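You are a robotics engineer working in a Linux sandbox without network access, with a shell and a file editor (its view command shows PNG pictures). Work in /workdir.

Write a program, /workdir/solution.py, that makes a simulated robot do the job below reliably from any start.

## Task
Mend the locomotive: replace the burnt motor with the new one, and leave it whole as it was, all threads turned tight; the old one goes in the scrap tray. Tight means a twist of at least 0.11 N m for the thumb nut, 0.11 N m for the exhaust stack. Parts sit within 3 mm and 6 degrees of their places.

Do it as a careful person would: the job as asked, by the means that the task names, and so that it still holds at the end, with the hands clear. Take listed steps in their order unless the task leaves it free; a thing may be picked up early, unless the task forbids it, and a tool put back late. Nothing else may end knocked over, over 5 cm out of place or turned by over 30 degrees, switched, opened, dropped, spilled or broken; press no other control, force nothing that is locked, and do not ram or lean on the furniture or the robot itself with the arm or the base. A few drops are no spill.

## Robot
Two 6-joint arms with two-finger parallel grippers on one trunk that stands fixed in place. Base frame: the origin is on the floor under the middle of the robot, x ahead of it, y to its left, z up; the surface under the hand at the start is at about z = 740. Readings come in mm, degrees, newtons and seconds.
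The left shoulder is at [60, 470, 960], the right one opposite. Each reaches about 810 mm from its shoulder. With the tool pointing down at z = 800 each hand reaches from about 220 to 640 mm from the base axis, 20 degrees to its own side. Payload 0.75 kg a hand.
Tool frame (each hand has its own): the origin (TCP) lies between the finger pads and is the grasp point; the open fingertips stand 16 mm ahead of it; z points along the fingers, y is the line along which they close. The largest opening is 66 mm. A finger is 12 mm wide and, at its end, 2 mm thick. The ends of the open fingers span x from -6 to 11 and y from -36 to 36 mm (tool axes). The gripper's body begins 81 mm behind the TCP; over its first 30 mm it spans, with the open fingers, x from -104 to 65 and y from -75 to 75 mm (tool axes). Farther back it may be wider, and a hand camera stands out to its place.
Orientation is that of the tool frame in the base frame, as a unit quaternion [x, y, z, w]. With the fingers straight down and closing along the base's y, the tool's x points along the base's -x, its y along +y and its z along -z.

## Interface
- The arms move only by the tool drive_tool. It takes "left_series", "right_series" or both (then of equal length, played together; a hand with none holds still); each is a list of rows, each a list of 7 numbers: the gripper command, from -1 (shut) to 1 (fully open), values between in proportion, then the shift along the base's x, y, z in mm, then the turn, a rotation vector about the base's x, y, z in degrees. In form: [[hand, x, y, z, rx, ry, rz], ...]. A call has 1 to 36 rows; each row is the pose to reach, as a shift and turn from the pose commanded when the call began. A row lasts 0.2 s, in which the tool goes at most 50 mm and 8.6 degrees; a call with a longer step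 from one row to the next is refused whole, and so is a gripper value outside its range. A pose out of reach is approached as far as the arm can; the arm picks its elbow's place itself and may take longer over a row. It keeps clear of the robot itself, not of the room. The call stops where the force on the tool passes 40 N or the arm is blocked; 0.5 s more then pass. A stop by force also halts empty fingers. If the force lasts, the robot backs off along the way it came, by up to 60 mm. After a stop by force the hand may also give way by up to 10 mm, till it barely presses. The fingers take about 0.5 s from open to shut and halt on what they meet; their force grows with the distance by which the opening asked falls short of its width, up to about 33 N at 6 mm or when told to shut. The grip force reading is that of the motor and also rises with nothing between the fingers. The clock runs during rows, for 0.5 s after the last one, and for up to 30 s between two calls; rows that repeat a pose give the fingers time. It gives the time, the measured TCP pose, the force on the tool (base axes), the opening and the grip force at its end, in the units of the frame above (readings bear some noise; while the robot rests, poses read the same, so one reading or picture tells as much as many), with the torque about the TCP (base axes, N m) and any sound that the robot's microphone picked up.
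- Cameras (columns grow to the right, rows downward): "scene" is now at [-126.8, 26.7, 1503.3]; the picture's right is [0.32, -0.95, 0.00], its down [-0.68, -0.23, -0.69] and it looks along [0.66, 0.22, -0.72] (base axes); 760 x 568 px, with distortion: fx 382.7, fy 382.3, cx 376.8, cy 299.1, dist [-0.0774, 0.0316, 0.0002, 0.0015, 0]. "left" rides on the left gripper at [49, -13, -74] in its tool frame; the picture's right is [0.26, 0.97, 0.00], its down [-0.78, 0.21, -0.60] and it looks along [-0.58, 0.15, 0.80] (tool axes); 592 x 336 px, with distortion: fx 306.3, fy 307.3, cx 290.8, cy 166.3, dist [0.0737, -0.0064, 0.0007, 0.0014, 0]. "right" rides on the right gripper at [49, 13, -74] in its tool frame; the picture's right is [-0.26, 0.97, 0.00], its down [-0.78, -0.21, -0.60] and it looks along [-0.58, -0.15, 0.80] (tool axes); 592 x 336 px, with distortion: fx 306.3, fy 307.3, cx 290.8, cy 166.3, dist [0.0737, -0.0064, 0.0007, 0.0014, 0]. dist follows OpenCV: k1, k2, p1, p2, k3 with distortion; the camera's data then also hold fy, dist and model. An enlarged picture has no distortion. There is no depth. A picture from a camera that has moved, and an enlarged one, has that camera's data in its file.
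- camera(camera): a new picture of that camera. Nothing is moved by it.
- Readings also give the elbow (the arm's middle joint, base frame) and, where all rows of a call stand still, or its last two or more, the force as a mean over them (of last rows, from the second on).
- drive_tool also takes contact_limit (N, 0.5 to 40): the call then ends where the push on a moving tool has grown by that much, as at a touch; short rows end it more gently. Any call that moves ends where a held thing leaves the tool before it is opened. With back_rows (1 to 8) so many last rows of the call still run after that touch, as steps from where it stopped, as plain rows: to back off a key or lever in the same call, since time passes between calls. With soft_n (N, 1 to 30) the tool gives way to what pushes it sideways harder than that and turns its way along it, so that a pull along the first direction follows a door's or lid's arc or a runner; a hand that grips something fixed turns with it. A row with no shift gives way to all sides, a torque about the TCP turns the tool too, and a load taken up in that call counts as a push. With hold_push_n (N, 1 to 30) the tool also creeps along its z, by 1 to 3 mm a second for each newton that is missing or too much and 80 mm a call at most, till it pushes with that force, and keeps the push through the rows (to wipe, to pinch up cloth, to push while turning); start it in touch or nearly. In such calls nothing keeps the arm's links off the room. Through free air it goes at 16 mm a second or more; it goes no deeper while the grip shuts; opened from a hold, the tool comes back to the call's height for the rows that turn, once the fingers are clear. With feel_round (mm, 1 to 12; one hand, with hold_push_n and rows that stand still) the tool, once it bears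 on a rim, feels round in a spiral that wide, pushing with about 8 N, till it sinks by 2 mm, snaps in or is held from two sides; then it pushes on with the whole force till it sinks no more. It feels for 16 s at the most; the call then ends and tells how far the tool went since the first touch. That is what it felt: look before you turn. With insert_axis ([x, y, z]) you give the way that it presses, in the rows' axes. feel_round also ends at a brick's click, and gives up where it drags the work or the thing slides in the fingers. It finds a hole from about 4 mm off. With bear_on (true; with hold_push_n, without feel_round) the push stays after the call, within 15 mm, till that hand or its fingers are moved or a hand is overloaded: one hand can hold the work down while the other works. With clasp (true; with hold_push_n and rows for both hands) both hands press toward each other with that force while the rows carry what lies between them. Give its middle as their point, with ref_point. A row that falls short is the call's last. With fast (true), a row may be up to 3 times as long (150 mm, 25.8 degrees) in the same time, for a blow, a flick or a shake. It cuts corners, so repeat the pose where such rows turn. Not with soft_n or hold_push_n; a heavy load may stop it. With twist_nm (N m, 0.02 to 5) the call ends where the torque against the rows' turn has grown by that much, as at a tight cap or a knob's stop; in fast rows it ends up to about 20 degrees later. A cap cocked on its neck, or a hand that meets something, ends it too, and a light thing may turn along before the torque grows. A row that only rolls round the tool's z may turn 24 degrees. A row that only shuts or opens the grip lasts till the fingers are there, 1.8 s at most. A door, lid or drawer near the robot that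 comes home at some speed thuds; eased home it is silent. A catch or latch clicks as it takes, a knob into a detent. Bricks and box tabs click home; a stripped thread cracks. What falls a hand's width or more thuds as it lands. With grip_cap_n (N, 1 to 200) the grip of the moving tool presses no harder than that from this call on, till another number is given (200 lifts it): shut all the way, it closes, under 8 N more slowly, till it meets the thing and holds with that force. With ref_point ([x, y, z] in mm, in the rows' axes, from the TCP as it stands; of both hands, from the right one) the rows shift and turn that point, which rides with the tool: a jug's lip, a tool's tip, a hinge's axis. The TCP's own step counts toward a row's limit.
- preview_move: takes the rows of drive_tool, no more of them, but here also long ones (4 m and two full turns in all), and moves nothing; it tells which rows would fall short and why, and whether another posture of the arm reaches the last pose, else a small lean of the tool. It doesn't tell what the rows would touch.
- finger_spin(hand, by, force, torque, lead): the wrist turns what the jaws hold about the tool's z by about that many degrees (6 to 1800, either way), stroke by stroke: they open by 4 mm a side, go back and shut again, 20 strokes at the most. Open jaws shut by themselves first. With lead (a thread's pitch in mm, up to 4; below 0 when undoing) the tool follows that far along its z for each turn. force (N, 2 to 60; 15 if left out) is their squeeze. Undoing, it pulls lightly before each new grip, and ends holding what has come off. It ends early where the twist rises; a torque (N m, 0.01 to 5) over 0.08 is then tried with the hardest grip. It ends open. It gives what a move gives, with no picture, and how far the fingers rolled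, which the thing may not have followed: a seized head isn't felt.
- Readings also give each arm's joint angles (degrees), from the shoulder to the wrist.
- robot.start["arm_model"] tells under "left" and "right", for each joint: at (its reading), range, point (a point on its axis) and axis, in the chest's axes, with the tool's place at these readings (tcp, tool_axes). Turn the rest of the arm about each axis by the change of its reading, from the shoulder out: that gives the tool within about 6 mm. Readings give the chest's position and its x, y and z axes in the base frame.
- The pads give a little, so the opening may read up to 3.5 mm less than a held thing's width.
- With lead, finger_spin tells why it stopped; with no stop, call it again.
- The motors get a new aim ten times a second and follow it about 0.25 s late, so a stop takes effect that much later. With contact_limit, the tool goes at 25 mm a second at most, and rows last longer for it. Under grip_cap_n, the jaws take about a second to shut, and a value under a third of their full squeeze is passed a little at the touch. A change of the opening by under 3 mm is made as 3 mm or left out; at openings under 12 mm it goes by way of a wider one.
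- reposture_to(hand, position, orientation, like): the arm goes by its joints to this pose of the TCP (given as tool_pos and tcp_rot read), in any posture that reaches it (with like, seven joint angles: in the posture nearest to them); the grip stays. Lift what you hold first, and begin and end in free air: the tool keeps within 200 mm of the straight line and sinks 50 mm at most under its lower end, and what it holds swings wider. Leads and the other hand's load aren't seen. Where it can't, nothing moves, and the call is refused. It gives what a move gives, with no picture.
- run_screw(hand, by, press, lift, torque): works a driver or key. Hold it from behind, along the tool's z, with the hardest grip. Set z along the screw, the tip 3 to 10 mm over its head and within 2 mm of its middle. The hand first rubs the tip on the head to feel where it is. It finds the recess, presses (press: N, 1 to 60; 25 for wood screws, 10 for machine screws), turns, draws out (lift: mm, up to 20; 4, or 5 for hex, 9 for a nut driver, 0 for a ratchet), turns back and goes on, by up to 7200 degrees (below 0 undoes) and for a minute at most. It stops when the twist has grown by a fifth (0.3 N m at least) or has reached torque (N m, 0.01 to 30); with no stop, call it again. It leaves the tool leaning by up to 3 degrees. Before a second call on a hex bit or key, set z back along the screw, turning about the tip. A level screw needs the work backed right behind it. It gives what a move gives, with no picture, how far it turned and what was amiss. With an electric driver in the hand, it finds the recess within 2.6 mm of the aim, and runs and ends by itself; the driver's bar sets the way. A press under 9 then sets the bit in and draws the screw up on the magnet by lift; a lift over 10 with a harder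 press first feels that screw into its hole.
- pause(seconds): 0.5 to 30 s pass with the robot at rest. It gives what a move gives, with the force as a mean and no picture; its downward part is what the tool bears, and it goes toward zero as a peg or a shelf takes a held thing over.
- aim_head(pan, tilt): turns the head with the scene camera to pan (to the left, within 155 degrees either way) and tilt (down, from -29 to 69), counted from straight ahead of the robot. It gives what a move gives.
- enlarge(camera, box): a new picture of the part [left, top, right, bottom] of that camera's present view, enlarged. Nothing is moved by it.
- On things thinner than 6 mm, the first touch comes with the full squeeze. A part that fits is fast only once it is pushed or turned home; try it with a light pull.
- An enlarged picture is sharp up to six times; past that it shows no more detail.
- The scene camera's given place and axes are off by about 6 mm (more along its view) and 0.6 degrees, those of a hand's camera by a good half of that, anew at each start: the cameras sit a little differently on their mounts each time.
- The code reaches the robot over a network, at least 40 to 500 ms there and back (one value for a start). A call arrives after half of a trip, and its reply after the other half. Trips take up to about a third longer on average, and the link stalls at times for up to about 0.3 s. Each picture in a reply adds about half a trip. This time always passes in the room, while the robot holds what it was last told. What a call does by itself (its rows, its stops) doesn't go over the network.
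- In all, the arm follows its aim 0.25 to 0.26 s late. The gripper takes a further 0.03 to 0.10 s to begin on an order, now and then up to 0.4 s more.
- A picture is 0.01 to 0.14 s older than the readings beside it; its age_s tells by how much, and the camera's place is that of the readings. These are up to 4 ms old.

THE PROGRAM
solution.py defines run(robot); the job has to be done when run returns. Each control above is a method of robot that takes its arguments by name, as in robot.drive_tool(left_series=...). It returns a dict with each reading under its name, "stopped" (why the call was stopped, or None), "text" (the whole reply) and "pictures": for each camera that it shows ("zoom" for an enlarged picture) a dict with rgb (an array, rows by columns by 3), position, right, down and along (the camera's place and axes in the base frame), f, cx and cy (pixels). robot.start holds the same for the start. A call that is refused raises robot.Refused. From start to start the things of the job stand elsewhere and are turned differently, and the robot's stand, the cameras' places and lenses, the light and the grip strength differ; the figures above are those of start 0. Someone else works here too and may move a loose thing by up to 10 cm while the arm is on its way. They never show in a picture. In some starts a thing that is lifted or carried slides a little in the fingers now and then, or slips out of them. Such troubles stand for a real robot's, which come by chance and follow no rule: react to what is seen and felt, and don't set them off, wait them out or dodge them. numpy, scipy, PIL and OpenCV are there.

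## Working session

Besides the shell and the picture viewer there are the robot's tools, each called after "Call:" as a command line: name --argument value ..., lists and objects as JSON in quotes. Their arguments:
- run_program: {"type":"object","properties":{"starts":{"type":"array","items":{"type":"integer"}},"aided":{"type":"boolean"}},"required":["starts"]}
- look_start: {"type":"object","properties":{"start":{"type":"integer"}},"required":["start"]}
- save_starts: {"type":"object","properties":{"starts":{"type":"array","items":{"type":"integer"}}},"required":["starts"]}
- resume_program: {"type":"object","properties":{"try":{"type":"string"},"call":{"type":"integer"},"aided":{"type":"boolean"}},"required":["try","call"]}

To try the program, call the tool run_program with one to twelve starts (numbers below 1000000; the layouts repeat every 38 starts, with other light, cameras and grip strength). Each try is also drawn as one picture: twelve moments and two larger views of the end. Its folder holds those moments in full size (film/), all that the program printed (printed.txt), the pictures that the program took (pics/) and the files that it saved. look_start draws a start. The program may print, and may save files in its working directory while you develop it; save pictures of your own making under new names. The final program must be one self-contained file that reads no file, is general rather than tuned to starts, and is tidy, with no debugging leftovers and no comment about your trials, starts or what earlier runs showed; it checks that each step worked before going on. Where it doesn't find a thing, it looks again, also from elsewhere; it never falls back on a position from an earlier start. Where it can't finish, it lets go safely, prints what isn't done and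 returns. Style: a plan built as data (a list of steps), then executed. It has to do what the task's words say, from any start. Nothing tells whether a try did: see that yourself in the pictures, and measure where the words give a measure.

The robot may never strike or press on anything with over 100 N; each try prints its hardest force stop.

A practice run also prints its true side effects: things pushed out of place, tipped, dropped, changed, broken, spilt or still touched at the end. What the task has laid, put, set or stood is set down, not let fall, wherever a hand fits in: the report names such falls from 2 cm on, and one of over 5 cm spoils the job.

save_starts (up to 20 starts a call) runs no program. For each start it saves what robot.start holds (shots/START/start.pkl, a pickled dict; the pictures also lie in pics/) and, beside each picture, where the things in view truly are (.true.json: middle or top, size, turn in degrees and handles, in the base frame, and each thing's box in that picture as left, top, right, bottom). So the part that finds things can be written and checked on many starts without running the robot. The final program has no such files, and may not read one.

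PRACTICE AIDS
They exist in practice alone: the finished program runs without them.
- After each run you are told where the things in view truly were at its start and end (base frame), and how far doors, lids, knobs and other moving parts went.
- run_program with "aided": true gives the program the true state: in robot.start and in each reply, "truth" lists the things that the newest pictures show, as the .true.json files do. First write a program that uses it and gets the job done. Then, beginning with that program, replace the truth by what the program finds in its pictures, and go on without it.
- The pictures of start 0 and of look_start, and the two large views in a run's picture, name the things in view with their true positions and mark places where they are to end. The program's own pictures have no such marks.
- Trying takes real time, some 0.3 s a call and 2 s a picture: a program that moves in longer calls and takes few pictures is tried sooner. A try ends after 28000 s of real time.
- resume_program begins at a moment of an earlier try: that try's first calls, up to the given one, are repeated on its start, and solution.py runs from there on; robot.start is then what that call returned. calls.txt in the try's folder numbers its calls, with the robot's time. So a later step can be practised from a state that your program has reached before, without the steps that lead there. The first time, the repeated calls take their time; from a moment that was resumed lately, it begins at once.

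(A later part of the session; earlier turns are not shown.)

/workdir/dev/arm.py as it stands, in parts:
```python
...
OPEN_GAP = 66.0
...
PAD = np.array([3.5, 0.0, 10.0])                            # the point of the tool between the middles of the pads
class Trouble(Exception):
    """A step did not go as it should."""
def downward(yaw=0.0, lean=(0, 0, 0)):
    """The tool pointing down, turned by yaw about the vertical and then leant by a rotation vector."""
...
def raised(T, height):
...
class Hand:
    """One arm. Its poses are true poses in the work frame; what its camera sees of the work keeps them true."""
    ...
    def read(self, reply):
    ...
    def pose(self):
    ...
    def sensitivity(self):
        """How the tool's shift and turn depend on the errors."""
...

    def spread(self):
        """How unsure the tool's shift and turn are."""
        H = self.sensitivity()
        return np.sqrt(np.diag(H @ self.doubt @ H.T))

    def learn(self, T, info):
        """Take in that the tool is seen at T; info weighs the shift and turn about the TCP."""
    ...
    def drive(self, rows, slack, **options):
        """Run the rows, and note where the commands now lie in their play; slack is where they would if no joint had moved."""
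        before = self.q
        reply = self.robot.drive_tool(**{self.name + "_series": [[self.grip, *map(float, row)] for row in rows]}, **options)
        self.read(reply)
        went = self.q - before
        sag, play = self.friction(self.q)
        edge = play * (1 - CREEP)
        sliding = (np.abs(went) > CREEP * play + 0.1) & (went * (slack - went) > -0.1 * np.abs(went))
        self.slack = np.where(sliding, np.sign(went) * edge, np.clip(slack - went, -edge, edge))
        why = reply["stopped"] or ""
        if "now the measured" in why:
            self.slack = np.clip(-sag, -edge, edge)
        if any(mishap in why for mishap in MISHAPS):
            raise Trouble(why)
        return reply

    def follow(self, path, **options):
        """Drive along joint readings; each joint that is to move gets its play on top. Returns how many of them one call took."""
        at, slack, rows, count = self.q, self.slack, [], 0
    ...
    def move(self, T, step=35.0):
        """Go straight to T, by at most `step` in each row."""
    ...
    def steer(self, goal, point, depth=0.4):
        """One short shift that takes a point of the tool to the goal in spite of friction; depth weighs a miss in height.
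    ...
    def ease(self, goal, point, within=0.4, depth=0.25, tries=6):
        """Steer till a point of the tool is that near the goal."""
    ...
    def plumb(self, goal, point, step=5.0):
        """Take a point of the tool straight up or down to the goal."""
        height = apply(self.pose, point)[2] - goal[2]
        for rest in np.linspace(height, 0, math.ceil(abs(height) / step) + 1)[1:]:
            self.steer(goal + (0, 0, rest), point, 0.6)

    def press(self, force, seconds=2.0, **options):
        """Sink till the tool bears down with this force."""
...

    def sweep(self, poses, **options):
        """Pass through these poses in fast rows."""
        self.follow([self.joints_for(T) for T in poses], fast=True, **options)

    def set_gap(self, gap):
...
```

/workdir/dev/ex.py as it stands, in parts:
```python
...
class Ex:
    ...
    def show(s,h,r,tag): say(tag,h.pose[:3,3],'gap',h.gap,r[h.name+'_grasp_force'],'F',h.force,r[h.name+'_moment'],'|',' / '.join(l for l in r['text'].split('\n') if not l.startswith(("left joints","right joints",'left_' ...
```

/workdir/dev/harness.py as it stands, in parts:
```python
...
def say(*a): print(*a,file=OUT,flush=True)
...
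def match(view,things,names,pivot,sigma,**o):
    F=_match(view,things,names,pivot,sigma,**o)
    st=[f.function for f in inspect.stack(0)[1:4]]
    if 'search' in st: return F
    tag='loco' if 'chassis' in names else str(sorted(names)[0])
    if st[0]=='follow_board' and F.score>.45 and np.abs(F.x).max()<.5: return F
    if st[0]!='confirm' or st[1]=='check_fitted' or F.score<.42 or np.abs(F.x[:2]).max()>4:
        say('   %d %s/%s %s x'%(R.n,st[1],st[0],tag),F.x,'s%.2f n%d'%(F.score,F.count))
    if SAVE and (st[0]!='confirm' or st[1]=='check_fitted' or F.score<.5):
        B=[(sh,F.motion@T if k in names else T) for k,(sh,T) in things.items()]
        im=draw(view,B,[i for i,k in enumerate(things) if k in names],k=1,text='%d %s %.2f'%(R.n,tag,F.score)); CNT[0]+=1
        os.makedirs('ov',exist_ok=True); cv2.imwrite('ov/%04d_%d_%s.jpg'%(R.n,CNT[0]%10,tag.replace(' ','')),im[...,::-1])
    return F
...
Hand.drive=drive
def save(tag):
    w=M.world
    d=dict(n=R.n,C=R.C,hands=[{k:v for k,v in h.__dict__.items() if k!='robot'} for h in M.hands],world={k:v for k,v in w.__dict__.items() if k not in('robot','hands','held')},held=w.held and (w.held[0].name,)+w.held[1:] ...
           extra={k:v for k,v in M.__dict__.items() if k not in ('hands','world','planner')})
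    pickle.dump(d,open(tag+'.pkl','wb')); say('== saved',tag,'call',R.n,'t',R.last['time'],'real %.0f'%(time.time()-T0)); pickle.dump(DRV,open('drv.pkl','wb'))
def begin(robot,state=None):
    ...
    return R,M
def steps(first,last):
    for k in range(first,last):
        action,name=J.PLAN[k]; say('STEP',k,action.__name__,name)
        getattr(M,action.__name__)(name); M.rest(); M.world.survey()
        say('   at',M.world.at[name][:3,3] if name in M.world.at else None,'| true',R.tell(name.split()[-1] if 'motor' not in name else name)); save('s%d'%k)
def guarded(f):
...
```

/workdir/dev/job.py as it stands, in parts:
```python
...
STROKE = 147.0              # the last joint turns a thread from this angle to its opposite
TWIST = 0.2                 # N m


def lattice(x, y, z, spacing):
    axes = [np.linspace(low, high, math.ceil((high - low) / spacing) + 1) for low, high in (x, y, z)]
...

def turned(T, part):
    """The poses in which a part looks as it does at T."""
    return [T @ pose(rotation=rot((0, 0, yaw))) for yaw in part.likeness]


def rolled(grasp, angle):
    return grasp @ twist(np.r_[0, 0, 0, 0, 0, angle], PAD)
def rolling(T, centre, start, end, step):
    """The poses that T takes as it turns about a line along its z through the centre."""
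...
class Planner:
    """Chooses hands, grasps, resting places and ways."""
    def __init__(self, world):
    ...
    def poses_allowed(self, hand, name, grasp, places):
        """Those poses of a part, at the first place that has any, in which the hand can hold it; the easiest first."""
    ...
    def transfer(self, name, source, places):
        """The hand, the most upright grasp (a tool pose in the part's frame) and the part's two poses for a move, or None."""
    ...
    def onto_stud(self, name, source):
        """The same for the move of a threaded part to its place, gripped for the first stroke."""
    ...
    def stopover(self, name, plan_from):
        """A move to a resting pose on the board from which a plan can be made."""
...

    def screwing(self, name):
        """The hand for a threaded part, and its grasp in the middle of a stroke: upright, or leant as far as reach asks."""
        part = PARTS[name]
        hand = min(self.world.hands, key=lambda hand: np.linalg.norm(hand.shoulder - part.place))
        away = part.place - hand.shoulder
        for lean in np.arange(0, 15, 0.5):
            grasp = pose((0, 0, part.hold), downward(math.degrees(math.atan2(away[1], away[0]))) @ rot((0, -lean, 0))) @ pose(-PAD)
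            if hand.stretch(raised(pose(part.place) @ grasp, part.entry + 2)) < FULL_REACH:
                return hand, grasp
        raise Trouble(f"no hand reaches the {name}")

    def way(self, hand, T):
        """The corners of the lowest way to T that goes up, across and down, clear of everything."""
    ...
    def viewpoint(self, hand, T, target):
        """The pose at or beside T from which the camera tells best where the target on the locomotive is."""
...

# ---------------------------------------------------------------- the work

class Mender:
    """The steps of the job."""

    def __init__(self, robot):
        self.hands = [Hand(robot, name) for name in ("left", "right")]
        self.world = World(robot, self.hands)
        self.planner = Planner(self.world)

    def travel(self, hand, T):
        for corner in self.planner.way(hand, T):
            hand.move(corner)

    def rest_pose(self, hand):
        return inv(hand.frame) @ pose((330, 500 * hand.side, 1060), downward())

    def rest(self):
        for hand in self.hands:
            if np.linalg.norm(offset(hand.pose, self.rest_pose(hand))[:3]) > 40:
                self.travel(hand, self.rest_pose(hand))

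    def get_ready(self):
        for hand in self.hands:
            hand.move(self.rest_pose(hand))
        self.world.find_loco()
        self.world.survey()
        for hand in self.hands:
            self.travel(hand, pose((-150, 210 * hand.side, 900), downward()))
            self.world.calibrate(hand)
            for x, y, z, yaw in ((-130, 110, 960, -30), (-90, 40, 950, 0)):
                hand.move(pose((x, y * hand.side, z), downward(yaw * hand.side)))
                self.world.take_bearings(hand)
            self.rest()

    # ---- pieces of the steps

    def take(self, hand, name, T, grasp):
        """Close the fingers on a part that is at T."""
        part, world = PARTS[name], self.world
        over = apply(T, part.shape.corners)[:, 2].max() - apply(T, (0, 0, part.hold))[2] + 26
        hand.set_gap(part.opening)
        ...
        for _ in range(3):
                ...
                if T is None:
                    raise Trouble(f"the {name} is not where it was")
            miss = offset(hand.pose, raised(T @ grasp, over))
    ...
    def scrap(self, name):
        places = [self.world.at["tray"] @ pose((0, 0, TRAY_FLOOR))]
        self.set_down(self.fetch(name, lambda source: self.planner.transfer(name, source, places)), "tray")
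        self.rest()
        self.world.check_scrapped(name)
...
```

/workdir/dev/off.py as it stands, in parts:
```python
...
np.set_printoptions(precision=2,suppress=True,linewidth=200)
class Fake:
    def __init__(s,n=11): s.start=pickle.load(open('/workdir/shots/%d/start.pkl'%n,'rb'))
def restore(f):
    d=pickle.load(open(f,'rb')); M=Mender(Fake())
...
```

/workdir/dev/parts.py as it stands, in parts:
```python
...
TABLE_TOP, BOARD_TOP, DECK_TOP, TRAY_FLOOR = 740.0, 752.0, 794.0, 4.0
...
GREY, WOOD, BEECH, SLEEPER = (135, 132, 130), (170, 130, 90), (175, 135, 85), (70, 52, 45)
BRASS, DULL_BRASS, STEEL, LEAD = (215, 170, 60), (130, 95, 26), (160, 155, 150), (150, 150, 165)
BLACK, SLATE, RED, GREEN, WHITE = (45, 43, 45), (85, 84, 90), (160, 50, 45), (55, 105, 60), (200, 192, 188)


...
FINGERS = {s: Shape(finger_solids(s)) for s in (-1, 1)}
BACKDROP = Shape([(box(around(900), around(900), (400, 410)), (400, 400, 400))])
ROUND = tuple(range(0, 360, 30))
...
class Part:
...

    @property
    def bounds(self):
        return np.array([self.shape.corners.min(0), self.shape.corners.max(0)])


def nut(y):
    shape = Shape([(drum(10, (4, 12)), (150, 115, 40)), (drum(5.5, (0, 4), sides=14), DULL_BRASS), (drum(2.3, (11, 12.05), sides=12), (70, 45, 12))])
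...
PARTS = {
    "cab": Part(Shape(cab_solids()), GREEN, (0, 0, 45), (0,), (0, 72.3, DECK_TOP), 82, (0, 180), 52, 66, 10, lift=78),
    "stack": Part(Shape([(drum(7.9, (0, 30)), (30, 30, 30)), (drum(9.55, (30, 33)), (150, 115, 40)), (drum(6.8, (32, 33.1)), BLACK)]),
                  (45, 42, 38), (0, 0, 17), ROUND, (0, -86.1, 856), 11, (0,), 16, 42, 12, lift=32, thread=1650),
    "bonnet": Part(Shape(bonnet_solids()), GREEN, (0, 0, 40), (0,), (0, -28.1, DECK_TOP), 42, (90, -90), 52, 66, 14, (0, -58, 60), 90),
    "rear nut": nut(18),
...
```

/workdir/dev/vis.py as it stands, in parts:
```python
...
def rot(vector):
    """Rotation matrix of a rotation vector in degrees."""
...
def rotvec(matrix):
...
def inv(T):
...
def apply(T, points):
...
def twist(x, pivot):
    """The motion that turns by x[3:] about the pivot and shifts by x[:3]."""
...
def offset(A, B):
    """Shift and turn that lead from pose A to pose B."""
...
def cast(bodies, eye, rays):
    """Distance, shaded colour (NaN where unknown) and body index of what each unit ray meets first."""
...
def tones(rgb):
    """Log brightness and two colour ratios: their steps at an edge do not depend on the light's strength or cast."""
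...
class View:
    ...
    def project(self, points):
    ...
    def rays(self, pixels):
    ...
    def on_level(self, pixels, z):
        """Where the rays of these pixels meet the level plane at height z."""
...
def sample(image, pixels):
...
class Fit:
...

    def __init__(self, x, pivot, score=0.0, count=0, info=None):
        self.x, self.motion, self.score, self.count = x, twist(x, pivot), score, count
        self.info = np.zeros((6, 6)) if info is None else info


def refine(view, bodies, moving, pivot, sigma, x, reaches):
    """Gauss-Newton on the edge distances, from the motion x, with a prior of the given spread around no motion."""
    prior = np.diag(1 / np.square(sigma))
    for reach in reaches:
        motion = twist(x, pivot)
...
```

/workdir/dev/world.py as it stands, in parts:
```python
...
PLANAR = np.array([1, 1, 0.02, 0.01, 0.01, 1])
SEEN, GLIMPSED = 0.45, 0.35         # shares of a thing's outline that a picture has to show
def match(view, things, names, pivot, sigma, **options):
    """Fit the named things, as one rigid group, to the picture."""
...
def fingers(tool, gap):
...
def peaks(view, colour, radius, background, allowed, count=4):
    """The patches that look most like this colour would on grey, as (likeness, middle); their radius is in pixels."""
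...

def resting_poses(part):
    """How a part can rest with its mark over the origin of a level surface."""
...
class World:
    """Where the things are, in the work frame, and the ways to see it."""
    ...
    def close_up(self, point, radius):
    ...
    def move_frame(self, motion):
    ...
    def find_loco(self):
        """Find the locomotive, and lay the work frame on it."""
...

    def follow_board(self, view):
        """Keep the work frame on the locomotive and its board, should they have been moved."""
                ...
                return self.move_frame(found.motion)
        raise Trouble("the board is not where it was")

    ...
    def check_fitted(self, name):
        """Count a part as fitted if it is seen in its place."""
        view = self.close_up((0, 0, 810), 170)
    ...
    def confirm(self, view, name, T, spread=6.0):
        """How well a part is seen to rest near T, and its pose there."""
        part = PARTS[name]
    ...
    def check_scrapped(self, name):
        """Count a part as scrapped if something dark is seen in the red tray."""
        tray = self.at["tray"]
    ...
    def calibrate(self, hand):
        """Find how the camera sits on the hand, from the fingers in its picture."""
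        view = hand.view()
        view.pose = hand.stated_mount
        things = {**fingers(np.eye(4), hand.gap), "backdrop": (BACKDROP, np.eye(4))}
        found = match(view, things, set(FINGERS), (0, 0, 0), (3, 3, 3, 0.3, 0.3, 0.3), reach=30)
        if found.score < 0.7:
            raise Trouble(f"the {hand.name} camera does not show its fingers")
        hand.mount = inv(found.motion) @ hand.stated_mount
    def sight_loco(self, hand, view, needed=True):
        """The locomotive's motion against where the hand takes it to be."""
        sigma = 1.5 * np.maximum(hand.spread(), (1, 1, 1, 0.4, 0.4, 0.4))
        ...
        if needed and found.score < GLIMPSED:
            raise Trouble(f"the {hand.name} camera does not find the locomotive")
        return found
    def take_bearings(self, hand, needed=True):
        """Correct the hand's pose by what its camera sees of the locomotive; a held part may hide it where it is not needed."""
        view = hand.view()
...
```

```bash
cd /workdir/dev; cp job.py job_v1.py; cp world.py world_v1.py; cp arm.py arm_v1.py; python - <<'E'
def sub(f,a,b,n=1):
    s=open(f).read(); assert s.count(a)>=1,(f,a); s=s.replace(a,b) if n==0 else s.replace(a,b,n); open(f,'w').write(s)
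# ---- vis
sub('vis.py','''    def __init__(self, x, pivot, score=0.0, count=0, info=None):
        self.x, self.motion, self.score, self.count = x, twist(x, pivot), score, count
        self.info = np.zeros((6, 6)) if info is None else info
''','''    def __init__(self, x, pivot, score=0.0, count=0, info=None):
        self.x, self.pivot, self.motion, self.score, self.count = x, pivot, twist(x, pivot), score, count
        self.info = np.zeros((6, 6)) if info is None else info

    def doubt(self, view):
        """The covariance of a small thing's shift and turn: its distance from the camera is the least sure."""
        ray = 0.015 * np.r_[self.pivot - view.pose[:3, 3], 0, 0, 0]
        return np.linalg.inv(self.info + 0.05 * np.eye(6)) + 0.04 * np.eye(6) + np.outer(ray, ray)
''')
# ---- parts
sub('parts.py','52, 66, 14, (0, -58, 60), 90)','52, 66, 14, (0, -15, 25), 90)')
# ---- arm
sub('arm.py','''    def spread(self):
        """How unsure the tool's shift and turn are."""
        H = self.sensitivity()
        return np.sqrt(np.diag(H @ self.doubt @ H.T))
''','''    def pose_doubt(self):
        """The covariance of the tool's shift and turn."""
        H = self.sensitivity()
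        return H @ self.doubt @ H.T
''')
sub('arm.py','''            raise Trouble(why)
        return reply
''','''            raise Trouble(why)
        if self.grip == -1 and not self.holds:
            raise Trouble("the fingers hold nothing")
        return reply
''')
sub('arm.py','''    @property
    def shoulder(self):''','''    @property
    def holds(self):
        return self.grip == -1 and self.gap > 8

    @property
    def shoulder(self):''')
sub('arm.py','''        """Take a point of the tool straight up or down to the goal."""
        height = apply(self.pose, point)[2] - goal[2]
        for rest in np.linspace(height, 0, math.ceil(abs(height) / step) + 1)[1:]:
            self.steer(goal + (0, 0, rest), point, 0.6)
''','''        """Take a point of the tool straight up or down to the goal, or till it is held up."""
        height = apply(self.pose, point)[2] - goal[2]
        for rest in np.linspace(height, 0, math.ceil(abs(height) / step) + 1)[1:]:
            self.steer(goal + (0, 0, rest), point, 0.6)
            if apply(self.pose, point)[2] > goal[2] + rest + 4:
                return
''')
E
cat > /tmp/world_tail.py <<'E'
    def follow_loco(self, view):
        """Keep the work frame on the locomotive, should it have been moved with or on its board."""
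        for spread, options in ((4, dict(reach=12)), (50, dict(reach=180, turns=range(-15, 16, 5), tries=6))):
            found = match(view, self.things(), self.loco | {"board"}, (0, 0, 780), spread * PLANAR * (1, 1, 1, 1, 1, 0.25), **options)
            if found.score > GLIMPSED:
                self.move_frame(found.motion)
                view.pose = self.scene.pose
                found = match(view, self.things(), self.loco, (0, 0, 790), 2 * PLANAR, reach=12)
                return self.move_frame(found.motion if found.score > GLIMPSED else np.eye(4))
        raise Trouble("the board is not where it was")

    def survey(self):
        """See where the loose things lie now. One that is found nowhere is taken to be hidden where it was."""
        tiles = {y: self.close_up((-30, y, 760), 220) for y in (0, -230, 230)}
        self.follow_loco(tiles[0])
        for view in tiles.values():
            view.pose = self.scene.pose
        loose, unseen = set(PARTS) - self.fitted - self.scrapped, {}
        for name in sorted(loose & set(self.at)):
            view = tiles[min(tiles, key=lambda y: abs(y - self.at[name][1, 3]))]
            score, T = self.confirm(view, name, self.at[name])
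            if score < GLIMPSED:
                unseen[name] = self.at.pop(name)
            else:
                self.at[name] = T
        for name in sorted(loose - set(self.at), reverse=True):
            if not self.search(tiles.values(), name) and name in unseen:
                self.at[name] = unseen[name]

    def confirm(self, view, name, T, spread=6.0):
        """How well a part is seen to rest near T, and its pose there."""
        part = PARTS[name]
        things = {**self.things(), name: (part.shape, T)}
        middle = apply(T, part.mark)
        turns = (0,) if part.likeness == ROUND and abs(T[2, 2]) > 0.9 else (-2 * spread, 0, 2 * spread)
        reach = 2 * spread * view.f / np.linalg.norm(middle - view.pose[:3, 3])
        found = match(view, things, {name}, middle, spread * PLANAR, reach=reach, turns=turns)
        return (found.score if found.count > 15 else 0.0), found.motion @ T

    def search(self, views, name):
        """Look for a loose part in these pictures: on the bare board, in its place, then on other tops. Notes it if it is found."""
        best = GLIMPSED
        for guesses in (self.guesses(views, name, [GREY]), self.guesses_in_place(views, name), self.guesses(views, name, TOP_COLOURS)):
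            for view, poses in guesses:
                for T in poses:
                    score, T = self.confirm(view, name, T, 8.0)
                    if score > best and self.is_free(name, T):
                        best, self.at[name] = score, T
                if best > SEEN:
                    return True
        return best > GLIMPSED

    def guesses(self, views, name, colours):
        """For the patches in a part's colour on the tops that have these colours: the picture, and how the part might rest there."""
        part, bodies, patches = PARTS[name], [body for other, body in self.things().items() if other != name], []
        for view in views:
            small = np.stack(np.meshgrid(np.arange(2, view.width, 4), np.arange(2, view.height, 4)), -1)
            shades = cast(bodies, view.pose[:3, 3], view.rays(small))[1].reshape(*small.shape[:2], 3)
            board, tops = ((np.abs(shades[:, :, None] - among).max(-1) < 1).any(-1) for among in ([GREY], colours))
            if board.sum() > 200:
                background = np.median(view.tones[2::4, 2::4][board], axis=0)
                tops = cv2.resize(tops.astype(np.uint8), (view.width, view.height), interpolation=cv2.INTER_NEAREST)
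                radius = 0.4 * np.ptp(part.bounds, axis=0).min() * view.f * -view.pose[2, 2] / (view.pose[2, 3] - BOARD_TOP)
                patches += [(likeness, pixel, view) for likeness, pixel in peaks(view, part.colour, radius, background, tops)]
        for _, pixel, view in sorted(patches, key=lambda patch: -patch[0])[:6]:
            poses = [pose((*view.on_level(pixel, level + apply(T, part.mark)[2])[0, :2], level)) @ T
                     for level in TOP_LEVELS for T in resting_poses(part)]
            yield view, [T for T in poses if self.is_borne(name, T)]

    def guesses_in_place(self, views, name):
        if PARTS[name].place:
            yield from ((view, [pose(PARTS[name].place)]) for view in views if view.inside(view.project(PARTS[name].place), 60))

    def is_borne(self, name, T):
        """Whether there is a top right under a part at T."""
        bodies = [body for other, body in self.things().items() if other != name]
        depth = cast(bodies, np.r_[apply(T, PARTS[name].mark)[:2], 1000], np.array([[0, 0, -1.0]]))[0][0]
        return abs(1000 - depth - apply(T, PARTS[name].shape.corners)[:, 2].min()) < 1.5

    def is_free(self, name, T):
        """Whether a part at T is not just another one that is known to be there."""
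        marks = [apply(at, PARTS[other].mark) for other, at in self.at.items() if other != name]
        return np.linalg.norm(np.subtract(marks, apply(T, PARTS[name].mark)), axis=1).min() > 14

    def off_place(self, name):
        """How far across a part is from its place on the chassis."""
        return np.linalg.norm((self.at[name][:3, 3] - PARTS[name].place)[:2])

    def check_fitted(self, name):
        """Count a part as fitted if it is seen in its place."""
        view = self.close_up((0, 0, 810), 170)
        self.follow_loco(view)
        view.pose = self.scene.pose
        place = min(turned(pose(PARTS[name].place), PARTS[name]), key=lambda T: abs(offset(T, self.at[name])[5]))
        score, seen = self.confirm(view, name, place, 3.0)
        miss = offset(place, seen)
        if score > GLIMPSED and np.linalg.norm(miss[:2]) < 2.4 and abs(miss[5]) < 3:
            self.at[name] = place
            self.fitted.add(name)
        return name in self.fitted

    def check_scrapped(self, name):
        """Count a part as scrapped if something dark is seen in the red tray."""
        tray = self.at["tray"]
        view = self.close_up(tray[:3, 3], 110)
        inside = np.stack(np.meshgrid(np.arange(-40, 41), np.arange(-50, 51), [22]), -1)[:, :, 0]
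        redness = sample(view.tones, view.project(apply(tray, inside)))[..., 1]
        if np.mean(redness < 0.5 * np.median(redness)) > 0.025:
            self.scrapped.add(name)
        return name in self.scrapped

    # ---- with a hand's camera

    def calibrate(self, hand):
        """Find how the camera sits on the hand, from the fingers in its picture."""
        view = hand.view()
        view.pose = hand.stated_mount
        things = {**fingers(np.eye(4), hand.gap), "backdrop": (BACKDROP, np.eye(4))}
        found = match(view, things, set(FINGERS), (0, 0, 0), (3, 3, 3, 0.3, 0.3, 0.3), reach=30)
        if found.score < 0.7:
            raise Trouble(f"the {hand.name} camera does not show its fingers")
        hand.mount = inv(found.motion) @ hand.stated_mount

    def sight_loco(self, hand, view, things, needed=True):
        """The locomotive's motion against where the hand takes it to be."""
        sigma = 1.5 * np.maximum(np.sqrt(np.diag(hand.pose_doubt())), (1, 1, 1, 0.4, 0.4, 0.4))
        pivot = hand.pose[:3, 3]
        found = match(view, things, self.loco, pivot, sigma, reach=15, tries=2)
        if needed and found.score < SEEN:
            wide = match(view, things, self.loco | {"board"}, pivot, np.maximum(sigma, (6, 6, 6, 2, 2, 2)),
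                         reach=45, turns=(-6, -4, -2, 0, 2, 4, 6), tries=5)
            found = max(found, wide, key=lambda f: f.score)
        if needed and found.score < GLIMPSED:
            raise Trouble(f"the {hand.name} camera does not find the locomotive")
        return found

    def take_bearings(self, hand, needed=True):
        """Correct the hand's pose by what its camera sees of the locomotive; a held part may hide it where it is not needed."""
        view = hand.view()
        found = self.sight_loco(hand, view, self.things(hand), needed)
        if found.score > GLIMPSED and found.count > 60:
            hand.learn(inv(found.motion) @ hand.pose, found.info)
        view.pose = hand.pose @ hand.mount
        return view

    def sight(self, hand, view, name, T, sigma):
        """The fit of a part near T to a picture that may show the hand's fingers, or None."""
        part = PARTS[name]
        middle = apply(T, (0, 0, part.hold))
        reach = 3 * sigma[0] * view.f / np.linalg.norm(middle - view.pose[:3, 3])
        found = match(view, {**self.things(hand), name: (part.shape, T)}, {name}, middle, sigma, reach=reach, turns=(-sigma[5], 0, sigma[5]))
        return found if found.score > GLIMPSED - 0.07 and found.count > 25 else None

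    def sight_loose(self, hand, view, name, T):
        """The pose of a loose part that should be near T; if it is not there, its place is forgotten."""
        tilt = 3 if T[2, 3] > BOARD_TOP + 20 else 0.7
        found = self.sight(hand, view, name, T, (4, 4, 2.5, tilt, tilt, 4))
        if not found:
            del self.at[name]
            raise Trouble(f"the {name} is not where it was")
        return found.motion @ T

    def sight_held(self, view):
        """See how the held part sits in the fingers; returns the covariance of that."""
        hand, name, grip = self.held
        tilt = 0.7 if PARTS[name].thread else 4
        found = self.sight(hand, view, name, hand.pose @ grip, (2.5, 2.5, 2.5, tilt, tilt, tilt))
        if not found:
            return np.diag([4, 4, 4, 1, 1, 1.0])
        self.held = hand, name, inv(hand.pose) @ found.motion @ hand.pose @ grip
        return found.doubt(view)

    def sight_over_place(self):
        """See where the held part hangs over the locomotive, with the hand's camera and the scene camera."""
        hand = self.held[0]
        doubt = self.sight_held(self.take_bearings(hand, needed=False)) + hand.pose_doubt()
        _, name, grip = self.held
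        view = self.close_up((0, 0, 840), 150)
        loco = match(view, self.things(hand), self.loco, (0, 0, 790), 2 * PLANAR, reach=8)
        view.pose = inv(loco.motion) @ view.pose
        found = self.sight(hand, view, name, hand.pose @ grip, (2, 2, 2, 0.7, 0.7, 1.5))
        if found and loco.score > GLIMPSED - 0.07:
            x = doubt @ np.linalg.solve(doubt + found.doubt(view), found.x)
            self.held = hand, name, inv(hand.pose) @ twist(x, found.pivot) @ hand.pose @ grip

    def height_over_place(self, hand, name, grip):
        """How far a gripped part is seen to be over its place, be the locomotive lifted along or not."""
        view, T = hand.view(), hand.pose @ grip
        found = self.sight(hand, view, name, T, (2, 2, 2, 0.7, 0.7, 0.7))
        loco = self.sight_loco(hand, view, {**self.things(hand), name: (HIDING[name], T)})
        return (inv(loco.motion) @ (found.motion @ T if found else T))[2, 3] - PARTS[name].place[2]
E
python - <<'E'
s=open('/workdir/dev/world.py').read()
i=s.index('    def follow_board(self, view):')
s=s[:i]+open('/tmp/world_tail.py').read()
s=s.replace('''def resting_poses(part):''','''def turned(T, part):
    """The poses in which a part looks as it does at T."""
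    return [T @ pose(rotation=rot((0, 0, yaw))) for yaw in part.likeness]


def resting_poses(part):''')
s=s.replace('''        loco = self.sight_loco(hand, view, {**self.things(hand), name: (HIDING[name], T)})
''','''        things = self.things(hand)
        things["gripped"] = things.pop(name)[0], T
        loco = self.sight_loco(hand, view, things)
''')
open('/workdir/dev/world.py','w').write(s)
s=open('/workdir/dev/parts.py').read()
s=s.replace("WHITE = (45, 43, 45), (85, 84, 90), (160, 50, 45), (55, 105, 60), (200, 192, 188)\n","WHITE = (45, 43, 45), (85, 84, 90), (160, 50, 45), (55, 105, 60), (200, 192, 188)\n"
 "TOP_COLOURS = [WOOD, SLATE, LEAD, GREEN, RED]                       # of the tops that a part may come to lie on, the board's aside\n"
 "TOP_LEVELS = [BOARD_TOP, TABLE_TOP, DECK_TOP, 803.3, 834.0, 856.0]\n")
open('/workdir/dev/parts.py','w').write(s)
E
grep -n "def turned" -A3 job.py
```

```text
32:def turned(T, part):
33-    """The poses in which a part looks as it does at T."""
34-    return [T @ pose(rotation=rot((0, 0, yaw))) for yaw in part.likeness]
35-
```

```bash
cd /workdir/dev; python - <<'E'
s=open('parts.py').read()
s=s.replace("TOP_COLOURS = [WOOD, SLATE, LEAD, GREEN, RED]                       #","TOP_COLOURS = [WOOD, SLATE, LEAD, GREEN]        #")
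open('parts.py','w').write(s)
s=open('world.py').read()
s=s.replace("loose, unseen = set(PARTS) - self.fitted - self.scrapped, {}","loose, unseen = set(PARTS) - self.fitted - self.scrapped - {self.held and self.held[1]}, {}")
open('world.py','w').write(s)
s=open('job.py').read()
s=s.replace('''def turned(T, part):
    """The poses in which a part looks as it does at T."""
    return [T @ pose(rotation=rot((0, 0, yaw))) for yaw in part.likeness]


''','')
i=s.index('# ---------------------------------------------------------------- the work')
s=s[:i]+'''# ---------------------------------------------------------------- the work

class Mender:
    """The steps of the job. Each of them can be taken up again from wherever it broke off."""

    def __init__(self, robot):
        self.troubles = (Trouble, robot.Refused)
        self.hands = [Hand(robot, name) for name in ("left", "right")]
        self.world = World(robot, self.hands)
        self.planner = Planner(self.world)
        self.undone = {name: 0.0 for name, part in PARTS.items() if part.thread}      # degrees from tight

    def travel(self, hand, T):
        for corner in self.planner.way(hand, T):
            hand.move(corner)

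    def rest_pose(self, hand):
        return inv(hand.frame) @ pose((330, 500 * hand.side, 1060), downward())

    def busy_hands(self):
        return [hand for hand in self.hands if np.linalg.norm(offset(hand.pose, self.rest_pose(hand))[:3]) > 40]

    def rest(self):
        for hand in self.busy_hands():
            self.travel(hand, self.rest_pose(hand))

    # ---- taking and leaving

    def take(self, hand, name, T, grasp):
        """Close the fingers on a part that is at T."""
        part, world = PARTS[name], self.world
        over = apply(T, part.shape.corners)[:, 2].max() - apply(T, (0, 0, part.hold))[2] + 26
        hand.set_gap(part.opening)
        self.travel(hand, raised(T @ grasp, over))
        for _ in range(3):
            if name in world.fitted:
                world.take_bearings(hand)
            else:
                T = world.sight_loose(hand, hand.view(), name, T)
            miss = offset(hand.pose, raised(T @ grasp, over))
            if np.linalg.norm(miss[:2]) < 4 and np.linalg.norm(miss[3:]) < 1.2:
                break
            hand.move(raised(T @ grasp, over))
        world.at[name] = T
        goal = apply(T @ grasp, PAD)
        hand.ease(goal + (0, 0, over - 8), PAD, 1.0, 0.1)
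        hand.plumb(goal, PAD, 7)
        self.close_on(hand, name, goal)

    def close_on(self, hand, name, goal):
        hand.ease(goal, PAD, 1.0, 0.5)
        hand.set_gap(0)
        if not -4 < hand.gap - PARTS[name].width < 1.5:
            raise Trouble(f"the fingers did not close on the {name}")

    def pick_up(self, hand, name):
        """Lift a gripped part straight up, till it is clear."""
        world, start = self.world, hand.pose
        height = PARTS[name].lift if world.on_chassis(name) else 25
        world.held = hand, name, inv(start) @ world.at.pop(name)
        world.fitted.discard(name)
        hand.plumb(apply(start, PAD) + (0, 0, 16), PAD, 6)
        hand.move(raised(start, height), 12)

    def release(self, T):
        """Let go of the held part, which rests at T, and rise clear of it."""
        hand, name, _ = self.world.held
        self.world.held, self.world.at[name] = None, T
        self.withdraw(hand, name)

    def withdraw(self, hand, name):
        hand.set_gap(PARTS[name].opening)
        top = apply(self.world.at[name], PARTS[name].shape.corners)[:, 2].max()
        hand.move(raised(hand.pose, top - apply(hand.pose, PAD)[2] + 26), 10)

    def fetch(self, name, plan_from):
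        """Pick up a part as planned from where it is, if need be by way of a stopover; returns its planned end pose."""
        for _ in range(3):
            plan = plan_from(self.world.at[name])
            hand, grasp, start, end = plan or self.planner.stopover(name, plan_from)
            self.take(hand, name, start, grasp)
            self.pick_up(hand, name)
            if plan:
                return end
            self.set_down(end)
            self.rest()
            self.world.survey()
        raise Trouble(f"the {name} does not lie right for any hand")

    def set_down(self, T, onto=None):
        """Stand the held part at T, on the board or on a loose thing."""
        world = self.world
        hand, name, grip = world.held
        self.travel(hand, raised(T @ inv(grip), 30))
        view = hand.view()
        world.sight_held(view)
        if onto:
            world.sight_loose(hand, view, onto, world.at[onto])
        grip = world.held[2]
        hand.move(raised(T @ inv(grip), 7), 8)
        hand.press(3, 1.2)
        if (hand.pose @ grip)[2, 3] > T[2, 3] + 6:
            raise Trouble(f"the {name} does not come down")
        self.release(T)

    def hover(self, T, height, within):
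        """Hold the part at this height over its place, where its pose is T."""
        for _ in range(3):
            hand, _, grip = self.world.held
            hand.move(raised(T @ inv(grip), height), 12)
            self.world.sight_over_place()
            miss = offset(hand.pose @ self.world.held[2], T)
            if np.linalg.norm(miss[:2]) < within and np.linalg.norm(miss[3:5]) < 1.8 and abs(miss[5]) < 0.3 * within:
                return

    def seat(self, T):
        """Bring the held part down onto its place, where its pose is T."""
        world = self.world
        hand, name, grip = world.held
        part = PARTS[name]
        key = apply(T, part.key)
        home = key + (0, 0, FREE_HEIGHT if part.thread else 0)
        self.travel(hand, self.planner.viewpoint(hand, raised(T @ inv(grip), part.lift), key))
        world.sight_held(world.take_bearings(hand))
        self.hover(T, part.lift, 4)
        for _ in range(3):
            self.hover(T, part.entry + 10, 2.5)
            point = apply(world.held[2], part.key)
            hand.ease(key + (0, 0, part.entry + 5), point, 0.35, 0.1)
            hand.plumb(home + (0, 0, 1), point, 3.5)
            for force, options in ((4, {}), (6, dict(feel_round=3))):
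                hand.press(force, 1.2, **options)
                if apply(hand.pose, point)[2] < home[2] + 2.8:
                    return
            hand.plumb(apply(hand.pose, point) + (0, 0, 10), point)
        raise Trouble(f"the {name} does not go home")

    # ---- threads

    def stroke(self, hand, name, angle, **options):
        """Turn the gripped part about its thread; positive angles tighten. Returns how far the hand turned."""
        start = hand.q[5]
        try:
            hand.sweep(rolling(hand.pose, np.add(PARTS[name].place, (0, 0, PARTS[name].hold)), 0, angle, 17), **options)
        finally:
            self.undone[name] = max(0, self.undone[name] - math.copysign(hand.q[5] - start, angle))
        return abs(hand.q[5] - start)

    def regrip(self, hand, name, grasp, angle):
        """Take a new grip of a threaded part, rolled by this angle from the middle of the stroke; the fingers go back over it."""
        T = raised(pose(PARTS[name].place) @ grasp, 1.2)
        hand.set_gap(PARTS[name].opening)
        back = rolling(raised(T, 18), apply(raised(T, 18), PAD), rotvec(inv(T) @ hand.pose)[2], angle, 24)
        hand.sweep([raised(hand.pose, up) for up in (10, 18)] + back + [raised(back[-1], -down) for down in (0, 7, 13, 18)])
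        self.close_on(hand, name, apply(T, PAD))

    def unscrew(self, hand, name, grasp):
        """Turn a threaded part till it is free of its stud."""
        part = PARTS[name]
        self.take(hand, name, pose(part.place), rolled(grasp, STROKE))
        remaining = part.thread - self.undone[name]
        count = math.ceil(remaining / (2 * STROKE))
        for _ in range(count):
            self.stroke(hand, name, -remaining / count)
            self.regrip(hand, name, grasp, STROKE)
        for _ in range(6):
            self.stroke(hand, name, -2 * STROKE)
            if self.comes_off(hand, name):
                return
            self.regrip(hand, name, grasp, STROKE)
        raise Trouble(f"the {name} does not come off")

    def comes_off(self, hand, name):
        """Lift a little: whether the gripped part leaves the chassis behind. If not, it is set back."""
        start, grip = apply(hand.pose, PAD), inv(hand.pose) @ raised(pose(PARTS[name].place), FREE_HEIGHT)
        hand.plumb(start + (0, 0, 7), PAD, 3.5)
        try:
            if self.world.height_over_place(hand, name, grip) > FREE_HEIGHT + 3:
                self.world.at[name] = hand.pose @ grip
                return True
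        except Trouble as trouble:
            print(f"Unsure whether the {name} is free: {trouble}.")
        hand.plumb(start, PAD, 3.5)
        return False

    def tighten(self, hand, name, grasp):
        """Turn a threaded part on; whether it came to resist, and did so again from a new grip."""
        resisted = False
        for _ in range(13):
            angle = self.stroke(hand, name, 2 * STROKE, twist_nm=TWIST)
            if resisted and hand.stopped and angle < STROKE:
                return True
            resisted = bool(hand.stopped)
            self.regrip(hand, name, grasp, -STROKE)
        return False

    # ---- the steps

    def get_ready(self, _):
        for hand in self.busy_hands():
            hand.move(self.rest_pose(hand))
        self.world.find_loco()
        self.world.survey()
        for hand in self.hands:
            hand.set_gap(OPEN_GAP)
            self.travel(hand, pose((-150, 210 * hand.side, 900), downward()))
            self.world.calibrate(hand)
            for x, y, z, yaw in ((-130, 110, 960, -30), (-90, 40, 950, 0)):
                hand.move(pose((x, y * hand.side, z), downward(yaw * hand.side)))
                self.world.take_bearings(hand)
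            self.rest()

    def set_aside(self, name):
        if not self.world.on_chassis(name):
            return
        spots = self.planner.spots(name)
        if name in self.undone and name in self.world.fitted:
            hand, grasp = self.planner.screwing(name)
            end = self.planner.spot_for(hand, name, rolled(grasp, -STROKE))
            self.unscrew(hand, name, grasp)
            self.pick_up(hand, name)
        else:
            end = self.fetch(name, lambda source: self.planner.transfer(name, source, spots))
        self.set_down(end)

    def scrap(self, name):
        places = [self.world.at["tray"] @ pose((0, 0, TRAY_FLOOR))]
        if name not in self.world.scrapped:
            self.set_down(self.fetch(name, lambda source: self.planner.transfer(name, source, places)), "tray")
            self.rest()
        if not self.world.check_scrapped(name):
            raise Trouble(f"the {name} is not seen in the tray")

    def put_on(self, name):
        if name not in self.world.fitted:
            end = self.fetch(name, lambda source: self.planner.transfer(name, source, [pose(PARTS[name].place)]))
            self.seat(end)
            self.release(end)
            self.rest()
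        if not self.world.check_fitted(name):
            raise Trouble(f"the {name} is not seen in its place")

    def screw_on(self, name):
        part, world = PARTS[name], self.world
        hand, grasp = self.planner.screwing(name)
        if name in world.fitted:
            self.take(hand, name, pose(part.place), rolled(grasp, -STROKE))
        else:
            self.seat(self.fetch(name, lambda source: self.planner.onto_stud(name, source)))
            world.held, world.at[name], self.undone[name] = None, pose(part.place), part.thread
            world.fitted.add(name)
        tight = self.tighten(hand, name, grasp)
        self.withdraw(hand, name)
        self.rest()
        if not tight or (self.undone[name] > 0.15 * part.thread and not world.check_fitted(name)):
            self.set_aside(name)
            raise Trouble(f"the {name} does not screw home")

    # ---- when things go wrong

    def look_for(self, name):
        """Search with the hands' cameras for a part that the scene camera does not show."""
        for hand in self.hands:
            for x, y, yaw in ((-60, 330, -90), (-150, 240, 0), (-150, 60, 0), (-60, 120, 90)):
                self.travel(hand, pose((x, y * hand.side, 990), downward(yaw * hand.side)))
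                hand.set_gap(OPEN_GAP)
                if self.world.search([hand.view()], name):
                    return self.rest()
            self.rest()
        raise Trouble(f"the {name} is not to be found")

    def free_hands(self, name):
        """Stand a held part on the board, open the fingers and bring the hands to rest."""
        world = self.world
        if world.held and world.held[0].holds:
            hand, _, grip = world.held
            hand.move(raised(hand.pose, PARTS[name].lift), 8)
            if "tray" not in world.at:
                world.survey()
            self.set_down(self.planner.spot_for(hand, name, inv(grip)))
        world.held = None
        for hand in self.busy_hands():
            hand.set_gap(PARTS[name].opening if name in PARTS else OPEN_GAP)
            hand.move(raised(hand.pose, 50), 12)
        self.rest()

    def recover(self, name):
        """Free the hands, and see anew where the part and all else is."""
        world = self.world
        self.free_hands(name)
        if name not in PARTS:
            return
        world.fitted.discard(name)
        world.survey()
        if name not in world.at and not (name == "burnt motor" and world.check_scrapped(name)):
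            self.look_for(name)
        if name in self.undone and world.off_place(name) < 7:
            world.at[name] = pose(PARTS[name].place)
            world.fitted.add(name)
        elif name not in world.scrapped and world.off_place(name) < 4:
            world.check_fitted(name)

    def perform(self, action, name):
        """Do a step; after a trouble, sort things out and try again."""
        for attempt in range(ATTEMPTS):
            try:
                if attempt:
                    self.recover(name)
                for needed in {name, "tray"} & set(PARTS) - set(self.world.at) - self.world.scrapped if name in PARTS else ():
                    self.look_for(needed)
                action(self, name)
                self.rest()
                return self.world.survey()
            except self.troubles as trouble:
                print(f"Trouble with the {name}: {trouble}.")
        raise Trouble(f"giving up on the {name}")

    def let_go(self, name):
        """Leave things safe: put down what is held, if need be where it is, and take the hands away."""
        for _ in range(2):
            try:
                return self.free_hands(name)
            except self.troubles:
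                if self.world.held:
                    hand, self.world.held = self.world.held[0], None
                    hand.lower_till_touch()


PLAN = [
    (Mender.get_ready, "locomotive"),
    (Mender.set_aside, "cab"),
    (Mender.set_aside, "stack"),
    (Mender.set_aside, "bonnet"),
    (Mender.set_aside, "rear nut"),
    (Mender.set_aside, "front nut"),
    (Mender.set_aside, "ballast"),
    (Mender.scrap, "burnt motor"),
    (Mender.put_on, "new motor"),
    (Mender.put_on, "ballast"),
    (Mender.screw_on, "front nut"),
    (Mender.screw_on, "rear nut"),
    (Mender.put_on, "bonnet"),
    (Mender.screw_on, "stack"),
    (Mender.put_on, "cab"),
]


def run(robot):
    mender = Mender(robot)
    for index, (action, name) in enumerate(PLAN):
        try:
            mender.perform(action, name)
        except Trouble:
            mender.let_go(name)
            print("Not done:", "; ".join(f"{action.__name__.replace('_', ' ')}: {name}" for action, name in PLAN[index:]))
            return
    print("The motor is replaced and the locomotive is whole again.")
'''
s=s.replace('''TWIST = 0.2                 # N m
''','''TWIST = 0.2                 # N m
FREE_HEIGHT = 4.5           # how far over its place a part rests on its thread's start
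ATTEMPTS = 5
''')
s=s.replace('''    def screwing(self, name):''','''    def spot_for(self, hand, name, grasp):
        """The part's pose at the best spot at which this grasp can stand it."""
        poses = self.poses_allowed(hand, name, grasp, self.spots(name))
        if not poses:
            raise Trouble(f"there is no room for the {name}")
        return poses[0]

    def screwing(self, name):''')
s=s.replace('''                for needed in {name, "tray"} & set(PARTS) - set(self.world.at) - self.world.scrapped if name in PARTS else ():
                    self.look_for(needed)
''','''                if name in PARTS and name not in {*self.world.at, *self.world.scrapped}:
                    self.look_for(name)
''')
s=s.replace('''        places = [self.world.at["tray"] @ pose((0, 0, TRAY_FLOOR))]
        if name not in self.world.scrapped:
''','''        if "tray" not in self.world.at:
            self.look_for("tray")
        places = [self.world.at["tray"] @ pose((0, 0, TRAY_FLOOR))]
        if name not in self.world.scrapped:
''')
open('job.py','w').write(s)
s=open('world.py').read()
s=s.replace('''    def check_fitted(self, name):''','''    def on_chassis(self, name):
        return self.at[name][2, 3] > BOARD_TOP + 22

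    def check_fitted(self, name):''')
s=s.replace('''        if score > GLIMPSED and np.linalg.norm(miss[:2]) < 2.4 and abs(miss[5]) < 3:
            self.at[name] = place
            self.fitted.add(name)
        return name in self.fitted
''','''        if score < GLIMPSED or np.linalg.norm(miss[:2]) > 2.4 or abs(miss[5]) > 3:
            return False
        self.at[name] = place
        self.fitted.add(name)
        return True
''')
s=s.replace('''        """Count a part as scrapped if something dark is seen in the red tray."""
        tray = self.at["tray"]
''','''        """Count a part as scrapped if something dark is seen in the red tray."""
        if "tray" not in self.at:
            return False
        tray = self.at["tray"]
''')
open('world.py','w').write(s)
s=open('arm.py').read()
s=s.replace('''    def sweep(self, poses, **options):''','''    def lower_till_touch(self):
        rows = [[self.grip, 0, 0, -5.0 * k, 0, 0, 0] for k in range(1, 37)]
        self.read(self.robot.drive_tool(**{self.name + "_series": rows}, contact_limit=10))

    def sweep(self, poses, **options):''')
open('arm.py','w').write(s)
s=open('harness.py').read()
s=s.replace("st[0]=='follow_board'","st[0]=='follow_loco'")
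s=s.replace('''def steps(first,last):
    for k in range(first,last):
        action,name=J.PLAN[k]; say('STEP',k,action.__name__,name)
        getattr(M,action.__name__)(name); M.rest(); M.world.survey()
''','''def steps(first,last):
    for k in range(first,last):
        action,name=J.PLAN[k]; say('STEP',k,action.__name__,name)
        M.perform(action,name)
''')
s=s.replace("def save(tag):","J.print=lambda *a: (say('!!',R.n,*a),say(''.join(traceback.format_exc(limit=-4).splitlines(True)[1:-1:3])),save('t%d'%R.n))\ndef _over(w,r,n0): h,name,g=w.held; say('   %d hangs at'%R.n,offset(pose(PARTS[name].place),h.pose@g))\nwrap(World,'sight_over_place',_over)\nwrap(World,'height_over_place',lambda w,r,n0,*a: say('   %d over place %.1f'%(R.n,r)))\ndef save(tag):")
s=s.replace("not in ('hands','world','planner')","not in ('hands','world','planner','troubles')")
s=s.replace("if 'search' in st: return F","if 'search' in st[:2]: return F")
open('harness.py','w').write(s)
s=open('off.py').read()
s=s.replace("class Fake:\n","class Fake:\n    Refused=ValueError\n")
open('off.py','w').write(s)
E
python -c "import job"; cat > ../solution.py <<'E'
import sys; sys.path.insert(0,'/workdir/dev')
from harness import *
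@guarded
def run(robot):
    J.ATTEMPTS=2
    R,M=begin(robot,'/workdir/runs/032_start11/s8.pkl'); steps(10,15)
E
```

```text
(no output)
```

Call:
resume_program --try "032_start11" --call 434 --aided true

```text
start 11: the program ran to its end; ended at 1434 s after 340 calls; force stops 0; side effects: none; picture: runs/035_start11/film.png
truly, at the start (base frame, mm): new motor middle [407.0, 303.0, 774.0], turned -78.0 degrees; engine bonnet middle [385.0, 27.0, 825.0], turned -90.0 degrees; locomotive cab middle [385.0, 123.0, 846.0], turned -90.0 degrees; exhaust stack middle [385.0, -31.0, 872.0], turned -90.0 degrees; scrap tray top [435.0, -235.0, 756.0], turned 90.0 degrees; locomotive chassis middle [385.0, 55.0, 814.0], turned -90.0 degrees; locomotive project board middle [350.0, 55.0, 760.0], turned -90.0 degrees; scrap tray middle [435.0, -235.0, 763.0], turned -90.0 degrees; locomotive leaflet middle [644.0, 68.0, 873.0], turned -96.0 degrees
truly, at the end (base frame, mm): engine bonnet middle [385.0, 27.0, 825.0], turned -91.0 degrees; locomotive cab middle [386.0, 123.0, 846.0], turned -91.0 degrees; exhaust stack middle [384.0, -31.0, 872.0], turned 9.0 degrees; burnt motor middle [438.0, -235.0, 778.0], turned 69.0 degrees; scrap tray top [435.0, -235.0, 756.0], turned 90.0 degrees; green t-shirt middle [551.0, -547.0, 776.0], its own corners (two of the hem, then the upper outer ends) [[631.0, -550.0, 743.0], [556.0, -569.0, 741.0], [533.0, -447.0, 741.0], [611.0, -618.0, 743.0]], the middle of its top edge [458.0, -493.0, 742.0], 17% lying open; duster middle [480.0, 613.0, 757.0], its own corners [[500.0, 625.0, 741.0], [548.0, 683.0, 741.0], [475.0, 665.0, 743.0], [454.0, 510.0, 742.0]], 33% lying open; scrap tray middle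 [435.0, -235.0, 763.0], turned -90.0 degrees
```

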